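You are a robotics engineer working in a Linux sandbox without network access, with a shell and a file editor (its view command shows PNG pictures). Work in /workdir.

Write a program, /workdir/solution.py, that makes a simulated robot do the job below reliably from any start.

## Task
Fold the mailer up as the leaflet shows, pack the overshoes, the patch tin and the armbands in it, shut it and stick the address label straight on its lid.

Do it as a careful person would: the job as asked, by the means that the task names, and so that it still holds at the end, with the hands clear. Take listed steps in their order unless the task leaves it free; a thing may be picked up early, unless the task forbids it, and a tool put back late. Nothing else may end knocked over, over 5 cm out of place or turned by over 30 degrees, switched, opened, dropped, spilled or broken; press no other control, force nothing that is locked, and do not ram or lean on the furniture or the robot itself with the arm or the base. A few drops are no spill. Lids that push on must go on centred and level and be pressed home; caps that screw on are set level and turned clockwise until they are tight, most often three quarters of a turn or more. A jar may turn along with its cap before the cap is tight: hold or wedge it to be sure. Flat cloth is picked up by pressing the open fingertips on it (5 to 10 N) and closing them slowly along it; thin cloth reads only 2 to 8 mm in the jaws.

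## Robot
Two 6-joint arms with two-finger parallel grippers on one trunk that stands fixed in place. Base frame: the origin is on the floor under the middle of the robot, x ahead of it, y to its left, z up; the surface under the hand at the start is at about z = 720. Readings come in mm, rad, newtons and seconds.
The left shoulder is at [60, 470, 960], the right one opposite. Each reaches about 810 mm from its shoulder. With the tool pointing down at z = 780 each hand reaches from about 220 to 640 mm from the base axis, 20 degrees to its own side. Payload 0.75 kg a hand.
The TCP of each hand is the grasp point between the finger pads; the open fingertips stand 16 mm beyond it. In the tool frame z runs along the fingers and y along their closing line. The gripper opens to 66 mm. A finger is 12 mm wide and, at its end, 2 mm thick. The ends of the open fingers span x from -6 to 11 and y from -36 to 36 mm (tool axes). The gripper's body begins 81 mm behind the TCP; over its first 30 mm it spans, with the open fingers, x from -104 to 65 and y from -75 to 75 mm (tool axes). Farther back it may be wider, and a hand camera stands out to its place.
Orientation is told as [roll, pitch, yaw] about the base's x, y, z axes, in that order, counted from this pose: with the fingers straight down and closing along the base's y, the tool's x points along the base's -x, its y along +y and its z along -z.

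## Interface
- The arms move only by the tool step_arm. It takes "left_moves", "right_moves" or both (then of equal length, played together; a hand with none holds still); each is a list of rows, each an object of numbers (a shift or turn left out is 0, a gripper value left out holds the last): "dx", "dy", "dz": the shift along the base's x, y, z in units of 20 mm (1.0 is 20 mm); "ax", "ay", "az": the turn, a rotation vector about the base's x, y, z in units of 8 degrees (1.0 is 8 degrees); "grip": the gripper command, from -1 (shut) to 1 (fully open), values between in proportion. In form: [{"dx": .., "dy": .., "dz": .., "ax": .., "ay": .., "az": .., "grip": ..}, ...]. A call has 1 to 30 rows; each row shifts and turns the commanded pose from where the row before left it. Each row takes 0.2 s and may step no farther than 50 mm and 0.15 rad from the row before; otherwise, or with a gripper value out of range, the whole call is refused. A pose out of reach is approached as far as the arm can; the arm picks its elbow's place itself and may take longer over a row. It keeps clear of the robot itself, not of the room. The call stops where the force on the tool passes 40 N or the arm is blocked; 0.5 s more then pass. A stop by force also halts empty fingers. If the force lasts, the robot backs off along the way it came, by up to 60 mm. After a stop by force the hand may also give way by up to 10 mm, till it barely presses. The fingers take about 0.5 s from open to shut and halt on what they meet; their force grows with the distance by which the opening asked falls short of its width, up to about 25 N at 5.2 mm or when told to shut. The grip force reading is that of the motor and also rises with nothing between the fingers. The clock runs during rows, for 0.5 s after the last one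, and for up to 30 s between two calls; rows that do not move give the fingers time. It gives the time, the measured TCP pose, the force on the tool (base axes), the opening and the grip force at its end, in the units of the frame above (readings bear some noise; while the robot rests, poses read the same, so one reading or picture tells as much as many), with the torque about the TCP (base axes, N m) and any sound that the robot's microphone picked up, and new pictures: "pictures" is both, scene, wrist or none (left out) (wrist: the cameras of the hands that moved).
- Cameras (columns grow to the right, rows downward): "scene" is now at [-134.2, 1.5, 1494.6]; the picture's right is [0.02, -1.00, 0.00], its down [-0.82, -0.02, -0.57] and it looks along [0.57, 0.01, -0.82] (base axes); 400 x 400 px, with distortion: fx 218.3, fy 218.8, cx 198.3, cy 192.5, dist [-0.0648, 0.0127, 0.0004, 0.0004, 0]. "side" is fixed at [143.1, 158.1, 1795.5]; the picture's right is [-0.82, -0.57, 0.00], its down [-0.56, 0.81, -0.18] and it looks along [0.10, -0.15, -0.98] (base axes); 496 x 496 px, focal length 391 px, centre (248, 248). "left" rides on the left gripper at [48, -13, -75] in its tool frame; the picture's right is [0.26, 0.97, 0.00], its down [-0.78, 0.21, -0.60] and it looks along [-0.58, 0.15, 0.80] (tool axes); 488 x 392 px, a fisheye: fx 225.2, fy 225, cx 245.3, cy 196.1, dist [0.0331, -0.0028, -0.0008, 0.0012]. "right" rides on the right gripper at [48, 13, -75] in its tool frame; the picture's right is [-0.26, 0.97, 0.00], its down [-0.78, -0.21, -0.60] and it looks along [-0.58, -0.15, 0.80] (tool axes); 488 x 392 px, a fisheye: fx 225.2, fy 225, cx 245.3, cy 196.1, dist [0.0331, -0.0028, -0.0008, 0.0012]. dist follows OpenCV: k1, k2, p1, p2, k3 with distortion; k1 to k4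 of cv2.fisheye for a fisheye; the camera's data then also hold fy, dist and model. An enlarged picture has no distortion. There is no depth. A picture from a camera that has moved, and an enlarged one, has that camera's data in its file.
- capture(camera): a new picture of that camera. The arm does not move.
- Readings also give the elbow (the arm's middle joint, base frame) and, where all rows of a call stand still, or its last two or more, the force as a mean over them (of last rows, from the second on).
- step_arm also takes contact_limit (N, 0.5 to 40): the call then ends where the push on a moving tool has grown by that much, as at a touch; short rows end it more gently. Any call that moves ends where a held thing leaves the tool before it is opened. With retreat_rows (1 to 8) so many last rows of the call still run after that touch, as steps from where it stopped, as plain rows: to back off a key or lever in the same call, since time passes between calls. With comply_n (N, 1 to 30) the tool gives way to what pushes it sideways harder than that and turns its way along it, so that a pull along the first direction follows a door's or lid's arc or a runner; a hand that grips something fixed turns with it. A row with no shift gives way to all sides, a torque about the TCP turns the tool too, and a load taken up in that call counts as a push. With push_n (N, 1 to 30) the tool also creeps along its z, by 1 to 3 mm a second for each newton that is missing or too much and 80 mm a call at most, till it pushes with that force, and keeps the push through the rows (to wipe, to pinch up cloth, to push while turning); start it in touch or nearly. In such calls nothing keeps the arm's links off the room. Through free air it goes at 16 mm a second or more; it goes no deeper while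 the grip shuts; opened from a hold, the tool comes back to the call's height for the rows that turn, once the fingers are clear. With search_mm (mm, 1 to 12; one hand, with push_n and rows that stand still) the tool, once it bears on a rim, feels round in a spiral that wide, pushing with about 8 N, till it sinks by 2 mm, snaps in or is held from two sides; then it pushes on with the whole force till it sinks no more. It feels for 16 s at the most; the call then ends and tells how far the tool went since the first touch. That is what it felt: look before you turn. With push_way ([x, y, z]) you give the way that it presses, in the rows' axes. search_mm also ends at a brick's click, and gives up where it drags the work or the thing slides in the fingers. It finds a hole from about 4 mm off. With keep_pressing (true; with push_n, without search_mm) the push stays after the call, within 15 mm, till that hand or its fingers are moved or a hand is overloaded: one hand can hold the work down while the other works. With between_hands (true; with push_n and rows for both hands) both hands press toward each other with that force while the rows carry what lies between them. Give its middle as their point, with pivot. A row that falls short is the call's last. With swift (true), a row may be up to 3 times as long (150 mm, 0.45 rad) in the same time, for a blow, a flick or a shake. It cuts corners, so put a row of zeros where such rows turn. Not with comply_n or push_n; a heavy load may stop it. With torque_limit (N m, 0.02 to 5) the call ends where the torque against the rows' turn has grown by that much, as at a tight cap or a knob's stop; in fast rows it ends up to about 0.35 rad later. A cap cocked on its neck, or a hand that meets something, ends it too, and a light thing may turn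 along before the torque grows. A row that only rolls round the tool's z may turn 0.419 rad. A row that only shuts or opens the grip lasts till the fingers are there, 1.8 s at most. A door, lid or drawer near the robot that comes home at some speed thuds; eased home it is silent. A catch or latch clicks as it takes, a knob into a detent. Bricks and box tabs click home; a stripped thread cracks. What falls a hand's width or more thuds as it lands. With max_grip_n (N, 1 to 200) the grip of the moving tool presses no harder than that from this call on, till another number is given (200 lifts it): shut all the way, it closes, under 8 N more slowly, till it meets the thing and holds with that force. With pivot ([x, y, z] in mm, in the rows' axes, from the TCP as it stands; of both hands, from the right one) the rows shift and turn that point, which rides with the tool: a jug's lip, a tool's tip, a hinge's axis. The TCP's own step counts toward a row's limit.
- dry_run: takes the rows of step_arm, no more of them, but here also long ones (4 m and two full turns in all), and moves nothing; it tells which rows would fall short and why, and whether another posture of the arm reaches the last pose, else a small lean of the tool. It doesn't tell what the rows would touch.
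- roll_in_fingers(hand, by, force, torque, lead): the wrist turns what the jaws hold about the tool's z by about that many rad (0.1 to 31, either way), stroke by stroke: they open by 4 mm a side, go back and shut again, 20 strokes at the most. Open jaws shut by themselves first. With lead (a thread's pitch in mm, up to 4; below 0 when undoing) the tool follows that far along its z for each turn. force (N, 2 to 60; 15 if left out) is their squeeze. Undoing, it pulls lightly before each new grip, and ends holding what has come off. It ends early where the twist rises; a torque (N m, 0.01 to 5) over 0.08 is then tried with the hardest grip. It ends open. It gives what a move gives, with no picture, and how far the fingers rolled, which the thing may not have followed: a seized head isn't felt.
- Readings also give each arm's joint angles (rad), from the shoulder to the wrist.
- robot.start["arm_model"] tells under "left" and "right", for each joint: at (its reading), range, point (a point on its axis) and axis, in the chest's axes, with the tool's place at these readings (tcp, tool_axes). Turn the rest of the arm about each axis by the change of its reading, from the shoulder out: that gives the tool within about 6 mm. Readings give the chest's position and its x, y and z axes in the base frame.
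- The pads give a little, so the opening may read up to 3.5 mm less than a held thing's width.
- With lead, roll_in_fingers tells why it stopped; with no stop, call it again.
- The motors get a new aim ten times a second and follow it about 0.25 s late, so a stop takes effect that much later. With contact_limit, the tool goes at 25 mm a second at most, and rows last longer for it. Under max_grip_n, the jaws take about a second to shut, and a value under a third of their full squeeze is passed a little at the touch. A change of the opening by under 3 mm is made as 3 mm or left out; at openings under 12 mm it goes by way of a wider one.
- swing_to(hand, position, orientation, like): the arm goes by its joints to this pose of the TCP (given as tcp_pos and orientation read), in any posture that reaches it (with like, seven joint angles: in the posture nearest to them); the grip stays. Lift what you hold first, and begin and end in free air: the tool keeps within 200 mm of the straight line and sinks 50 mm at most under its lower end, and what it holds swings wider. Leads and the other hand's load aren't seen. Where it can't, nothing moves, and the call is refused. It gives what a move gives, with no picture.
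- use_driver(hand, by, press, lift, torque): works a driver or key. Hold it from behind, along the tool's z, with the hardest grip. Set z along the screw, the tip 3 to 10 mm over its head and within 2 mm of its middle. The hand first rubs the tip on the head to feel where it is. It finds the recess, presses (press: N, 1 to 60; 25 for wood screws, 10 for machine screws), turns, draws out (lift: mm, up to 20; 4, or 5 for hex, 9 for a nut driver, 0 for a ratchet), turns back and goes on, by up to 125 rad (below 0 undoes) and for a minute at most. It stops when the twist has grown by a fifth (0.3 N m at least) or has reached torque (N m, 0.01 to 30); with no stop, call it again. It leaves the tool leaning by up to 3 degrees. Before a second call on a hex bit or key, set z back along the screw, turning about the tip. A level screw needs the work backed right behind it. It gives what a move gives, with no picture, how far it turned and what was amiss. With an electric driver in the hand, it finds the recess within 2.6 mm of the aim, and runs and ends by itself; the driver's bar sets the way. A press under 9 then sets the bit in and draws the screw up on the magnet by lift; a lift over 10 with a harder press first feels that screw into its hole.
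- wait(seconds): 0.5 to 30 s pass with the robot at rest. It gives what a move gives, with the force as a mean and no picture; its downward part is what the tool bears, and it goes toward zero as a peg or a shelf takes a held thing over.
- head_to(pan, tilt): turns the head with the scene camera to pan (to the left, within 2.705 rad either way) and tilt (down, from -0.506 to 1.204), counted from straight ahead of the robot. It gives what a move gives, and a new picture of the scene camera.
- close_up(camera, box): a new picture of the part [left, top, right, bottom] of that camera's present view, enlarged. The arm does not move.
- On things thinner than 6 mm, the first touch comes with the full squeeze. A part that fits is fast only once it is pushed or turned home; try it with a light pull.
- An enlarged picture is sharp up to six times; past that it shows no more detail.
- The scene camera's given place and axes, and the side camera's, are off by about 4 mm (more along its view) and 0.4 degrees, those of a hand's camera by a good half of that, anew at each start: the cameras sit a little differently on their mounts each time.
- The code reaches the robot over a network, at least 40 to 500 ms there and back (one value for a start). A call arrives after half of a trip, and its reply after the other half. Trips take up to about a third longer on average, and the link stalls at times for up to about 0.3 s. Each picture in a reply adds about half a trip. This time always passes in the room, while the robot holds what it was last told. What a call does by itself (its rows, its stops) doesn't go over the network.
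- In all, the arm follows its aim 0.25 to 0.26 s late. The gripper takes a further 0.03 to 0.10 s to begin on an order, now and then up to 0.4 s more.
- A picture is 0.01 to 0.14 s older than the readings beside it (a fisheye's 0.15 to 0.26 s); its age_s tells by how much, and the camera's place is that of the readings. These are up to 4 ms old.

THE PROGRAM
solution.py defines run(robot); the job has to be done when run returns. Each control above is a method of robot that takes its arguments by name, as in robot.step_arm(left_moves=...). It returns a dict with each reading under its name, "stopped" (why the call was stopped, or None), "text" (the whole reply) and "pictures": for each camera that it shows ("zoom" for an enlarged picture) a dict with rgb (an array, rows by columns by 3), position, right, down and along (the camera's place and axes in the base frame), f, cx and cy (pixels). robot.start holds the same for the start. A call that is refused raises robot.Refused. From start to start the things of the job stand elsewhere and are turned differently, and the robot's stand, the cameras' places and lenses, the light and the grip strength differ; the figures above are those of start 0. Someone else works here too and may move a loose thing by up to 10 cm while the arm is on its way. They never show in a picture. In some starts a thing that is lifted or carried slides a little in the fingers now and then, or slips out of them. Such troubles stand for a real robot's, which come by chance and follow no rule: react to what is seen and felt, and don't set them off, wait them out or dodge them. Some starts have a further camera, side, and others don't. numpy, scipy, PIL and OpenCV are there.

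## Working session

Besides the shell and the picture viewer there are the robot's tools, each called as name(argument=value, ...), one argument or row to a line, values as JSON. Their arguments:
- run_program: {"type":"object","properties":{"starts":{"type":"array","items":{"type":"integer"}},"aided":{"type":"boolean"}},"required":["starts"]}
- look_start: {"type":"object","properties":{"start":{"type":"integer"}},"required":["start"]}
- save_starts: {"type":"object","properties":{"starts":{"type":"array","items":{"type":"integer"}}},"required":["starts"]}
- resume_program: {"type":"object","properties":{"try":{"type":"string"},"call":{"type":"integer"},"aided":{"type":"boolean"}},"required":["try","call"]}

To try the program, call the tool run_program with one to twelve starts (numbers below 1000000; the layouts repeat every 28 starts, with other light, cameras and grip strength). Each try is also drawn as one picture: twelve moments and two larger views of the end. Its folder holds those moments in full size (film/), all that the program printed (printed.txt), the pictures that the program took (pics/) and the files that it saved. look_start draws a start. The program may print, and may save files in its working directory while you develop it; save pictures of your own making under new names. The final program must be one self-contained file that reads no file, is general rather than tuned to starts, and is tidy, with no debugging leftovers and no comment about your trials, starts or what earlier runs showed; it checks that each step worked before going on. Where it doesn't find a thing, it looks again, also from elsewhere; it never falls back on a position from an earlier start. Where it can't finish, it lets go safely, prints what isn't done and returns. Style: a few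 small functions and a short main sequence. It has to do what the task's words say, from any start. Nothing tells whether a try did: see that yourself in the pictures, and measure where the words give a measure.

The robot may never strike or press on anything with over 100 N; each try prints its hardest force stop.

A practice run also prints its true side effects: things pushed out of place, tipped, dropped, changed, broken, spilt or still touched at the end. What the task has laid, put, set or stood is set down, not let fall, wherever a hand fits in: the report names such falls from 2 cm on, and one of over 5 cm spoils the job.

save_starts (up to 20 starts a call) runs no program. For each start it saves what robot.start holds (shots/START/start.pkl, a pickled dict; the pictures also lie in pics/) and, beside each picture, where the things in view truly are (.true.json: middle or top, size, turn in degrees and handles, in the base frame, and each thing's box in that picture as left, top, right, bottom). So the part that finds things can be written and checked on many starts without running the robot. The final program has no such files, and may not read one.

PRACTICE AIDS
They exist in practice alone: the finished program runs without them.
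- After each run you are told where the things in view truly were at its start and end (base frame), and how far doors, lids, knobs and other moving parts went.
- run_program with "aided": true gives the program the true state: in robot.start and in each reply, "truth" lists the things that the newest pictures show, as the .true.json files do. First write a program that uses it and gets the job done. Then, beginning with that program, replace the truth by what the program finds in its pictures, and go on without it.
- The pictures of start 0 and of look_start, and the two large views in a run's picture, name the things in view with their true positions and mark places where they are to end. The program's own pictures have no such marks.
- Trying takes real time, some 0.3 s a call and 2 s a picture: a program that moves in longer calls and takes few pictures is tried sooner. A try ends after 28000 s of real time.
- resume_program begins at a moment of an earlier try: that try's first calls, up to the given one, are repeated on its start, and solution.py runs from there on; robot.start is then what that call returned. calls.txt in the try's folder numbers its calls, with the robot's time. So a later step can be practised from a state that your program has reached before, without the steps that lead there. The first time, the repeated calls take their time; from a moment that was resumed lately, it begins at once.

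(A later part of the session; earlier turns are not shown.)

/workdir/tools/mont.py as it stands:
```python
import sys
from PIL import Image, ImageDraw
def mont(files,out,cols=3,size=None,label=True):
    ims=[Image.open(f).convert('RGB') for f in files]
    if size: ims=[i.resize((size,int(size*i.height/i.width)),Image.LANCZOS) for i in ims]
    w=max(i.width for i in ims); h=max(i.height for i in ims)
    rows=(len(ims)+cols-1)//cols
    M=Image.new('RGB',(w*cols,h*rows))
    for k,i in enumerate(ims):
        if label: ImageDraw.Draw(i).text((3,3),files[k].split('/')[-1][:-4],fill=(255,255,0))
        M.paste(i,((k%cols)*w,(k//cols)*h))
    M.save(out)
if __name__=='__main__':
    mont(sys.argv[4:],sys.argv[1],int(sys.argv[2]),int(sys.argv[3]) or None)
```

View /workdir/runs/110_start2016/film.png

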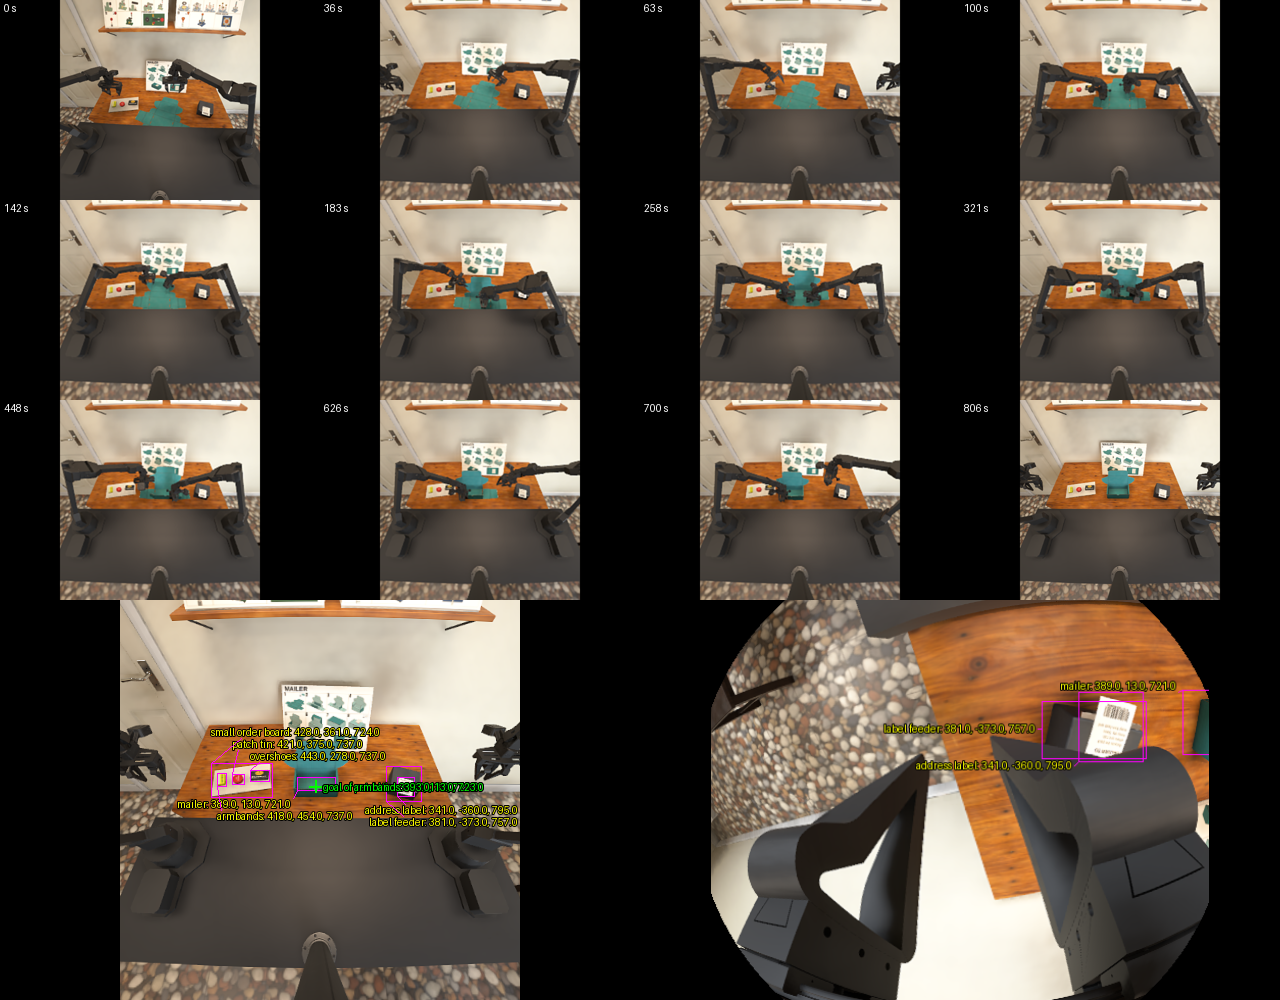

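```bash
cd /workdir && P=runs/110_start2016/pics && python3 tools/mont.py /tmp/m.png 3 0 $P/393_zoom.png $P/398_left.png $P/401_left.png $P/443_zoom.png $P/448_left.png $P/451_left.png && grep -n "def good_at_hand" -A45 src/*.py | cut -d- -f3- | head -80; grep -n "def find_good" -B60 -A30 src/e_look.py | cut -d- -f2- 
```

```text
src/e_look.py:297:def good_at_hand(rig, name, height):
    """The place of a thing whose middle is at a height, as the left hand sees it below or between its fingers."""
    pic = hand_look(rig, "left")
    p, R = rig.arms["left"].pose()
    at, B = place_of(*p[:2], heading(R), height)
    place, match = good_in(name, pic, grid((0, 0), (100, 80), 2, 0), range(-90, 90, 2), (at, B))
    note('at hand', name, place, round(match, 2)); WRIST.append((name, pic, (at, B), rig.arms["left"].gap, place))
    if match < 0.3:
        raise Trouble(f"the hand does not see the {name}")
    return np.r_[(at + B @ vec(*place[:2], 0))[:2], heading(R) + place[2]]
    pic, points = scene_zoom(rig, middle, 330), grid(middle, (280, 320), 4, BOARD)
    rgb = colours(pic, points)
    pale = cv2.morphologyEx(np.uint8(is_pale(pic, rgb)), cv2.MORPH_CLOSE, disc(9))
    return search(points, np.where(pale, 1.0, -1.0 * is_wood(rgb)), oblong(150, 270), range(0, 180, 3), 15)[0]


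def find_leaflet(rig):
    """The middle of the strip of table behind the leaflet's foot; notes where its drawings show."""
    pic, points = scene_zoom(rig, vec(690, 40, 850), 470), grid((660, 40), (170, 480), 5, TABLE)
    card = cv2.dilate(draw_mailer(pic, rig.blank, rig.angles)[::2, ::2], disc(3))
    rig.leaflet, rig.drawings = pic, cv2.dilate(np.uint8((tealness(smooth(pic)) > 0.05) & (card == 0)), disc(2))
    table = is_wood(colours(pic, points)) | (sample(card, project(pic, points)) > 0)
    return search(points, 1.0 - 2 * table, oblong(100, 420), range(-30, 31, 2), 25)[0]


def survey(rig):
    """Find the mailer, and what it and the hands have to keep clear of, each as x, y, yaw, length and width."""
    for pan in (0.0, 0.0, 0.15, -0.15):
        rig.blank = calibrate(rig, pan)
        if rig.blank is not None:
            break
    else:
        raise Trouble("the flat mailer is not to be seen")
    label = find_label(rig)
    at, B = place_of(*label)
    rig.obstacles = {"leaflet": (*find_leaflet(rig), 100, 420), "board": (*find_board(rig), 150, 270), "label": (*label, 60, 80),
                     "feeder": (*(at + 43 * B[:, 1])[:2], label[2], 120, 118)}
    rig.tray = best_place(rig, vec(390, 10, -90), (0, 0), vec((190, -70), (190, -30), (190, 10), (-120, 0)), 0)
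    note(rig.obstacles, rig.tray)


def is_good(name, pic, rgb):
    """Where a thing's own colours show, on a grid of 2 mm."""
    r, g, b = np.moveaxis(rgb, -1, 0)
    if name == "patch tin":
        return (g < 0.68 * r) & (b > 0.72 * g) & (r > 0.4 * wood_level(pic))
    if name == "armbands":
        return (g - b > 2.5 * np.abs(r - g)) & (b < 0.72 * g)
    dark = (np.abs(tealness(rgb) + 0.03) < 0.11) & (g < 0.58 * wood_level(pic))
    logo = cv2.morphologyEx(np.uint8((g > 0.62 * r) & (g < 0.92 * r) & (b < 0.62 * g)), cv2.MORPH_OPEN, disc(2))
    logo &= cv2.morphologyEx(np.uint8(dark), cv2.MORPH_CLOSE, disc(10))
    return (dark | (logo > 0)) & (cv2.dilate(logo, disc(24)) > 0)


def good_in(name, pic, points, yaws, frame=(np.zeros(3), np.eye(3))):
    """A thing's place on a grid of 2 mm that lies in a frame at half its height, and how well it fits."""
    length, width = GOODS[name][:2]
    own = seen = True
    for z in (-7, 7):
        level = (points + [0, 0, z]) @ frame[1].T + frame[0]
        rgb = np.where(("model" in pic or over_deck(pic, level)[..., None]), colours(pic, level), np.nan)
        seen = seen & np.isfinite(rgb[..., 0])
        mask = cv2.morphologyEx(np.uint8(binary_fill_holes(is_good(name, pic, rgb))), cv2.MORPH_OPEN, disc(1))
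        own = own & cv2.morphologyEx(mask, cv2.MORPH_CLOSE, disc(9), borderValue=0)
    round_one = 24 * np.stack([rot_z(a)[:2, 0] for a in np.linspace(0, 2 * np.pi, 24)])
    outline, yaws = (round_one, [0]) if length == width else (oblong(length, width), yaws)
    place, match = search(points, (2.0 * own - 1) * seen, outline, yaws, 10)
    return place, match * (4 * own.sum() > 0.3 * length * width)


287:def find_good(rig, name):
    middle = vec(420, 300, BOARD + 8)
    for pic in views_of(rig, "left", middle, 400):
        place, match = good_in(name, pic, grid(middle, (270, 390), 2, middle[2]), range(0, 180, 6))
        note('found', name, place, round(match, 2)); WRIST.append((name, pic, None, 0, place))
        if match > 0.25:
            return place
    raise Trouble(f"the {name} cannot be found")


def good_at_hand(rig, name, height):
    """The place of a thing whose middle is at a height, as the left hand sees it below or between its fingers."""
    pic = hand_look(rig, "left")
    p, R = rig.arms["left"].pose()
    at, B = place_of(*p[:2], heading(R), height)
    place, match = good_in(name, pic, grid((0, 0), (100, 80), 2, 0), range(-90, 90, 2), (at, B))
    note('at hand', name, place, round(match, 2)); WRIST.append((name, pic, (at, B), rig.arms["left"].gap, place))
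    if match < 0.3:
        raise Trouble(f"the hand does not see the {name}")
    return np.r_[(at + B @ vec(*place[:2], 0))[:2], heading(R) + place[2]]
```

View /tmp/m.png

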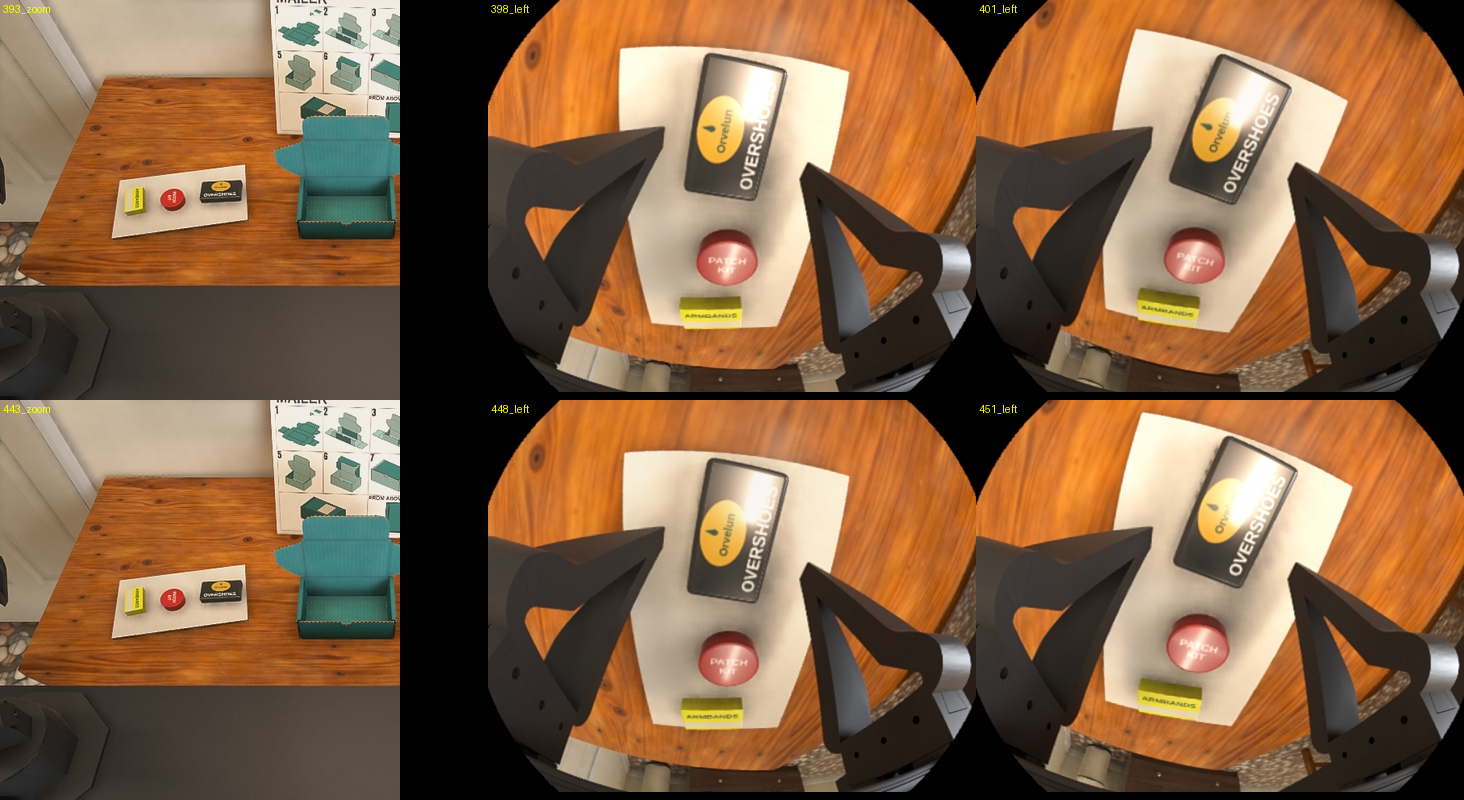

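```bash
cd /workdir; cat tools/mk.sh; cat src/exp.py; cat src/dev.py; ls tools /tmp/*.pkl 2>/dev/null
```

```text
cd /workdir; cat src/[a-z]_*.py src/dev.py src/exp.py > solution.py; python3 -c "import ast;ast.parse(open('solution.py').read())"
def run(robot):
    try: main(Recorder(robot))
    finally: dev_save()
# ---------------------------------------------------------------- development harness
import pickle, time, traceback, os, copy
np.set_printoptions(precision=1, suppress=True, linewidth=200)
LOG = []; NOTE = []
def note(*a):
    NOTE.append(f"[{BASE + len(LOG)}] " + " ".join(str(x) for x in a))
BASE = 0
class Recorder:
    def __init__(s, robot):
        global AIDED; AIDED = 'truth' in robot.start
        s._r = robot; s.start = robot.start; s.Refused = robot.Refused
    def __getattr__(s, name):
        def f(**kw):
            t = time.time(); r = getattr(s._r, name)(**kw)
            LOG.append((name, kw, r, time.time() - t))
            extra = [l for l in r['text'].split('\n') if not l.startswith(('left_', 'right_', 'time', 'chest', 'head', 'left joints', 'right joints', 'taken', 'truth', 'stops so far')) and 'of its own' not in l]
            if extra: note('  TEXT', [e[:75] for e in extra])
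            return r
        return f
def dev_save():
    pickle.dump([(n, k, {a: b for a, b in r.items() if a != 'pictures'}, t) for n, k, r, t in LOG], open('log.pkl', 'wb')); pickle.dump((LOOKS, WRIST), open('looks.pkl', 'wb')); open('notes.txt', 'w').write('\n'.join(NOTE) + '\n')
def checkpoint(rig, name):
    r = rig.robot; rig.robot = None
    pickle.dump((BASE + len(LOG), rig.__dict__ | {'arms': {h: a.__dict__ for h, a in rig.arms.items()}}), open(f'cp_{name}.pkl', 'wb')); rig.robot = r
    note('CHECKPOINT', name)
def restore(robot, run, name):
    global BASE
    BASE, d = pickle.load(open(f'/workdir/runs/{run}/cp_{name}.pkl', 'rb'))
    rig = Rig.__new__(Rig); rig.clicks = 0; rig.taken = {}; rig.gains = {}; rig.tray = vec(390, 15, -90); rig.__dict__.update(d); rig.robot = robot
    for h, a in d['arms'].items():
        arm = Arm.__new__(Arm); arm.bent = np.zeros(6); arm.sure = False; arm.__dict__.update(a); rig.arms[h] = arm
    return rig
def dbg(rig, point, half=130, cam='side', tag=''):
    """debug picture; also notes the truth"""
    if cam == 'side':
        pic = rig.side; u, v = project(pic, point); w = max(42, pic['f'] * half / ((point - pic['position']) @ pic['along']))
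        u, v = np.clip([u, v], w, 496 - w)
        r = rig.call('close_up', camera='side', box=[int(u - w), int(v - w), int(u + w), int(v + w)])
    else:
        scene_zoom(rig, point, half); r = LOG[-1][2]
    note(tag, truth_line(r))
    return r
def truth_line(r):
    T = r.get('truth') or []
    sh = lambda n: ''.join(w[0].upper() if w in ('left', 'right') else w[:2] for w in n.split()[1:])
    return ' '.join([f"{sh(t['name'])}={t['now']:.0f}" for t in T if 'now' in t and abs(t['now']) > 0.6] + [f"{t['name']}@{t['centre']},{t['yaw']},{t.get('tilt')}" for t in T if t['name'] == 'mailer'])
def true_state(rig, tag=None, half=150, given=None):
    """box pose (calibrated frame) and hinge angles from the truth of a side zoom"""
    r = {'truth': given} if given else dbg(rig, vec(*rig.blank[:2], 760), half, tag=tag or '')
    if given: note(tag, truth_line(r))
    T = {t['name']: t for t in r['truth']}
    piv = {'mailer': (0, 0), 'mailer front wall': (0, -54), 'mailer back wall': (0, 54), 'mailer left outer wall': (-93.3, 0), 'mailer right outer wall': (93.3, 0)}
    have = [n for n in piv if n in T]
    if 'mailer' in T:
        m = T['mailer']
        f = lambda x: np.r_[np.concatenate([(rot_z(np.radians(x[2]))[:2, :2] @ piv[n] + x[:2] - np.array(T[n].get('pivot', T[n]['centre'])[:2])) for n in have]), x[2] - m['yaw']]
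        x = least_squares(f, np.r_[m['centre'][:2], m['yaw']]).x
        if not hasattr(rig, 'true_off'): rig.true_off = rig.blank - x; note('true_off', rig.true_off)
        rig.blank = x + rig.true_off
    rig.true_things = getattr(rig, 'true_things', {}) | {t[0]: t for t in true_things(r['truth'])}
    rig.true = getattr(rig, 'true', {}) | {TRUE_NAMES[n[7:]]: t['now'] for n, t in T.items() if 'now' in t}
    return rig.true
TRUE_NAMES = {'front wall': 'front', 'back wall': 'back', 'lid': 'lid', 'tuck flap': 'flap'}
for _h in SIDE:
    for _a, _b in (('front ear',) * 2, ('back ear',) * 2, ('lid wing', 'wing'), ('outer wall', 'outer'), ('wall top', 'top'), ('inner wall', 'inner')):
        TRUE_NAMES[f'{_h} {_a}'] = f'{_h} {_b}'
PARTS = {'rail': ((-26, -75, -127), (19, 75, -95)), 'd405': ((-112, -23, -152), (-58, 23, -100)), 'mount': ((-58, -15, -166), (-24, 15, -116)),
         'fish': ((33, -24, -104), (61, 24, -80)), 'stalk': ((16, -21, -126), (56, 21, -101)), 'motor': ((-32, -37, -186), (24, 37, -127)), 'wrist': ((-38, -36, -250), (30, 36, -186))}
def _surf(lo, hi, d=12):
    g = np.stack(np.meshgrid(*[np.linspace(a, b, max(2, int((b - a) / d) + 1)) for a, b in zip(lo, hi)], indexing='ij'), -1).reshape(-1, 3)
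    return g[((g == lo) | (g == hi)).any(1)]
PART_PTS = {k: _surf(*v) for k, v in PARTS.items()}
def finger_pts(gap, s):
    out = []
    for d in list(np.arange(0, 71, 3.5)) + [82, 95]:
        e = min(d, 68)
        for x in np.linspace(-4.85 - .36 * e, 4.85 + .2 * e, 4):
            for y in (min(.1 * d, 7), 2.5 + .42 * e): out.append((x, s * (gap / 2 + y), -d))
    return np.array(out)
def box_dist(P, lo, hi):
    q = np.abs(P - (np.array(lo) + hi) / 2) - (np.array(hi) - lo) / 2
    return np.linalg.norm(np.maximum(q, 0), axis=-1) + np.minimum(q.max(-1), 0)
def poly_dist(P, poly):
    A = np.array(poly, float); B = np.roll(A, -1, 0); d = B - A
    w = P[:, None, :2] - A; t = np.clip((w * d).sum(-1) / (d * d).sum(-1), 0, 1)
    e = np.linalg.norm(w - t[..., None] * d, axis=-1).min(1)
    cross = ((A[:, 1] > P[:, None, 1]) != (B[:, 1] > P[:, None, 1])) & (P[:, None, 0] < A[:, 0] + w[..., 1] * d[:, 0] / (d[:, 1] + 1e-9))
    return np.hypot(np.where(cross.sum(1) % 2, 0, e), np.maximum(np.abs(P[:, 2]) - 1.5, 0))
def clearances(poses, gaps, qs=None, panels=None, things=(), fingers=False, only=None, far=30):
    """poses: hand -> fingertip pose. Returns sorted list of (distance, what)"""
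    out = []; W = {}
    for h, (p, R) in poses.items():
        W[h] = {k: v @ R.T + p for k, v in PART_PTS.items()}
        W[h]['finger'] = np.vstack([finger_pts(gaps[h], s) for s in (1, -1)]) @ R.T + p
        if qs and qs.get(h) is not None:
            pts = chain(h, qs[h])[2]; d = unit(pts[3] - pts[2]); a = unit(np.cross(d, [0, 0, 1])); b = np.cross(d, a)
            W[h]['fore'] = np.array([pts[2] + t * (pts[3] - pts[2]) + 36 * (i * a + j * b) for t in np.linspace(0, 1, 16) for i, j in ((1, 0), (-1, 0), (0, 1), (0, -1), (.8, .8), (-.8, .8), (.8, -.8), (-.8, -.8))])
    pc = {n: (p + R @ vec(*np.mean(PANELS[n][3], 0), 0), np.linalg.norm(np.array(PANELS[n][3]) - np.mean(PANELS[n][3], 0), axis=1).max()) for n, (p, R) in (panels or {}).items()}
    for h in (only or poses):
        for k, P in W[h].items():
            m = P.mean(0); rad = np.linalg.norm(P - m, axis=1).max() + far
            if k != 'finger': out.append((P[:, 2].min() - TABLE, f'{h} {k}-table'))
            if m[0] - rad < 182 and m[2] - rad < 835: out.append((box_dist(P, (-400, -700, 773), (182, 700, 835)).min(), f'{h} {k}-deck'))
            if m[0] + rad > 575: out.append((np.maximum(np.maximum((575 - P[:, 0]) * .875 + (P[:, 2] - 720) * .485, P[:, 2] - 995), np.abs(P[:, 1] - 40) - 290).min(), f'{h} {k}-leaflet'))
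            for n, c, size, yaw in things:
                if P[:, 2].min() < c[2] + size[2] / 2 + far and np.linalg.norm(m - c) < rad + np.linalg.norm(size) / 2:
                    out.append((box_dist((P - c) @ rot_z(np.radians(yaw)), -np.array(size) / 2, np.array(size) / 2).min(), f'{h} {k}-{n}'))
            if panels and (fingers or k != 'finger'):
                for n, (p, R) in panels.items():
                    if np.linalg.norm(m - pc[n][0]) < rad + pc[n][1]:
                        L = (P - p) @ R; L = L[np.abs(L[:, 2]) < far + 2]
                        if len(L): out.append((poly_dist(L, PANELS[n][3]).min(), f'{h} {k}-{n}'))
            for o, (p, R) in poses.items():
                if o != h and np.linalg.norm(m - p + 125 * R[:, 2]) < rad + 135:
                    L = (P - p) @ R
                    for k2, (lo, hi) in PARTS.items(): out.append((box_dist(L, lo, hi).min(), f'{h} {k}-{o} {k2}'))
    if len(poses) == 2 and np.linalg.norm(poses['left'][0] - poses['right'][0]) < 200:
        out.append((np.linalg.norm(W['left']['finger'][::3, None] - W['right']['finger'][None, ::3], axis=-1).min(), 'finger-finger'))
    return sorted(out)
def true_things(T):
    out = []
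    for t in T:
        if t['name'] in ('overshoes', 'patch tin', 'armbands', 'small order board', 'label feeder'): out.append((t['name'], np.array(t['centre']), t['size'], t['yaw']))
    return out
FINGERS = True
def caller():
    import sys
    f = sys._getframe(2); st = []; sw = f.f_code.co_name == 'swing'
    while f:
        if f.f_code.co_name not in ('_checked', 'move', 'swing', 'run', '<module>', 'settle', 'one', 'f') and 'sol' in f.f_code.co_filename: st.append(f'{f.f_code.co_name}:{f.f_lineno}')
        f = f.f_back
    return '<'.join(st[:2]) + (' swing' if sw else '')
_play = Rig.play
def _checked(self, full, jaws={}):
    worst = {}; who = caller(); paths = {h: [q for q, _ in P] for h, P in full.items()}
    n = len(next(iter(paths.values())))
    for k in sorted(set(list(range(0, n, 2)) + [n - 1])):
        qs = {h: paths[h][k] if h in paths else a.q for h, a in self.arms.items()}
        for d, w in clearances({h: a.pose(qs[h]) for h, a in self.arms.items()}, {h: a.opening + (jaws.get(h, a.opening) - a.opening) * k / n for h, a in self.arms.items()}, qs, panels=panel_poses(place_of(*self.blank), self.angles) if hasattr(self,'angles') and self.blank is not None else None, things=list(getattr(self, 'true_things', {}).values()), only=list(paths), far=8, fingers=who.endswith('swing'))[:3]:
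            if d < 6 and not ('finger-' in w and w.split('-')[1] in ('overshoes', 'patch tin', 'armbands', 'small order board')): worst[w] = min(worst.get(w, 99), round(d))
    for h, P in paths.items():
        m = min(abs(q[4]) for q in P)
        if m < 0.15: worst[h + ' q5'] = round(float(m), 2)
    if worst: note('  CLEAR', who, {k.replace('right','R').replace('left','L'): v for k, v in worst.items()})
    return _play(self, full, jaws)
if globals().get("CHECK", False): Rig.play = _checked
def where(rig, hand, finger=0):
    a = rig.arms[hand]; p, R = a.pose(); at, B = place_of(*rig.blank)
    return B.T @ (p + R[:, 1] * SIDE[hand] * finger * a.gap / 2 - at) * [SIDE[hand], 1, 1]
AIDED = False; WRIST = []; LOOKS = []; REP = True
def true_now(r):
    T = {t['name']: t for t in r.get('truth') or []}
    return T, {TRUE_NAMES[n[7:]]: t['now'] for n, t in T.items() if 'now' in t}
def rep(rig, tag, hand=None, finger=0, half=230):
    if hand: note(tag, where(rig, hand, finger), rig.arms[hand].force, round(rig.arms[hand].gap, 1))
    if AIDED and REP: scene_zoom(rig, vec(*rig.blank[:2], 770), 260); note('     ', truth_line(LOG[-1][2]))
def seen(rig, last, doubt, unsure):
    r = LOG[-1][2]; T, A = true_now(r); off = ''
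    if 'mailer' in T:
        m = np.r_[T['mailer']['centre'][:2], T['mailer']['yaw']]
        if not hasattr(rig, 'true_off'): rig.true_off = rig.blank - m
        off = (rig.blank - m - rig.true_off).round()
        note('      ', truth_line(r))
    names = list(unsure) + [k for k in (('lid', 'flap') if is_tray(rig) else ('back', 'front')) if k not in unsure and (is_tray(rig) or rig.angles.get(k, 0) > 5)]
    note('SEE', caller().split('<')[-1].split(':')[0], rig.blank.round(), 'moved', (rig.blank - last).round(), 'err', off, 'doubt', round(doubt), *[f"{k}:{rig.angles[k]:.0f}/{A.get(k, '')}" for k in names])
    pic = nudged(r['pictures']['zoom'], rig.scene_error)
    LOOKS.append(dict(call=BASE + len(LOG), where=caller(), pic=pic, last=last, blank=rig.blank.copy(), angles=dict(rig.angles), true=A, unsure=unsure, doubt=doubt, off=off))

_joints = Arm.joints
def _joints2(self, pose, near=None):
    q = _joints(self, pose, near); e = np.degrees(apart(self.pose(q), pose)[1])
    if e > 6 and not (NOTE and 'leant' in NOTE[-1]): note('  CLEAR', caller(), {self.hand[0].upper() + ' leant': -round(e)})
    return q
Arm.joints = _joints2

def label_truth(rig, tag):
    if not AIDED: return
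    scene_zoom(rig,vec(*rig.arms['right'].pose()[0][:2],790) if 'pe' in str(tag) or 'pin' in str(tag) else vec(*rig.blank[:2],790),100); r=LOG[-1][2]
    note(tag,[(t['centre'],t['yaw'],t['tilt'],t.get('foot_top_z')) for t in r.get('truth') or [] if t['name']=='address label'],truth_line(r))
def caller_of(e): return '>'.join(f'{f.name}:{f.lineno}' for f in [f for f in traceback.extract_tb(e.__traceback__) if f.name not in('move','swing','joints','<dictcomp>','<module>','one','play','work','_joints2')][-3:])

def go_on(robot, run, name, first, last=None):
    """resume: steps first..last (1-based) from a checkpoint"""
    rig = restore(Recorder(robot), run, name)
    try:
        for k in range(first - 1, last or len(STEPS)):
            attempt(rig, *STEPS[k]); checkpoint(rig, f's{k + 1}')
        print('DONE')
    except Exception as e: print(caller_of(e), repr(e)[:150]); note(traceback.format_exc())
    finally: dev_save()
/tmp/cal.pkl
/tmp/goodset.pkl
/tmp/st.pkl

tools:
calls.py
ed.py
fake.py
final.py
findtest.py
g.sh
goodset.py
goodtest.py
last.sh
layouts.py
lib0.py
mk.sh
mont.py
near.py
off.py
plan.py
review.py
seestat.py
seetest.py
stiff.py
sv.py
trace.py
truth.py
vis0.py
```

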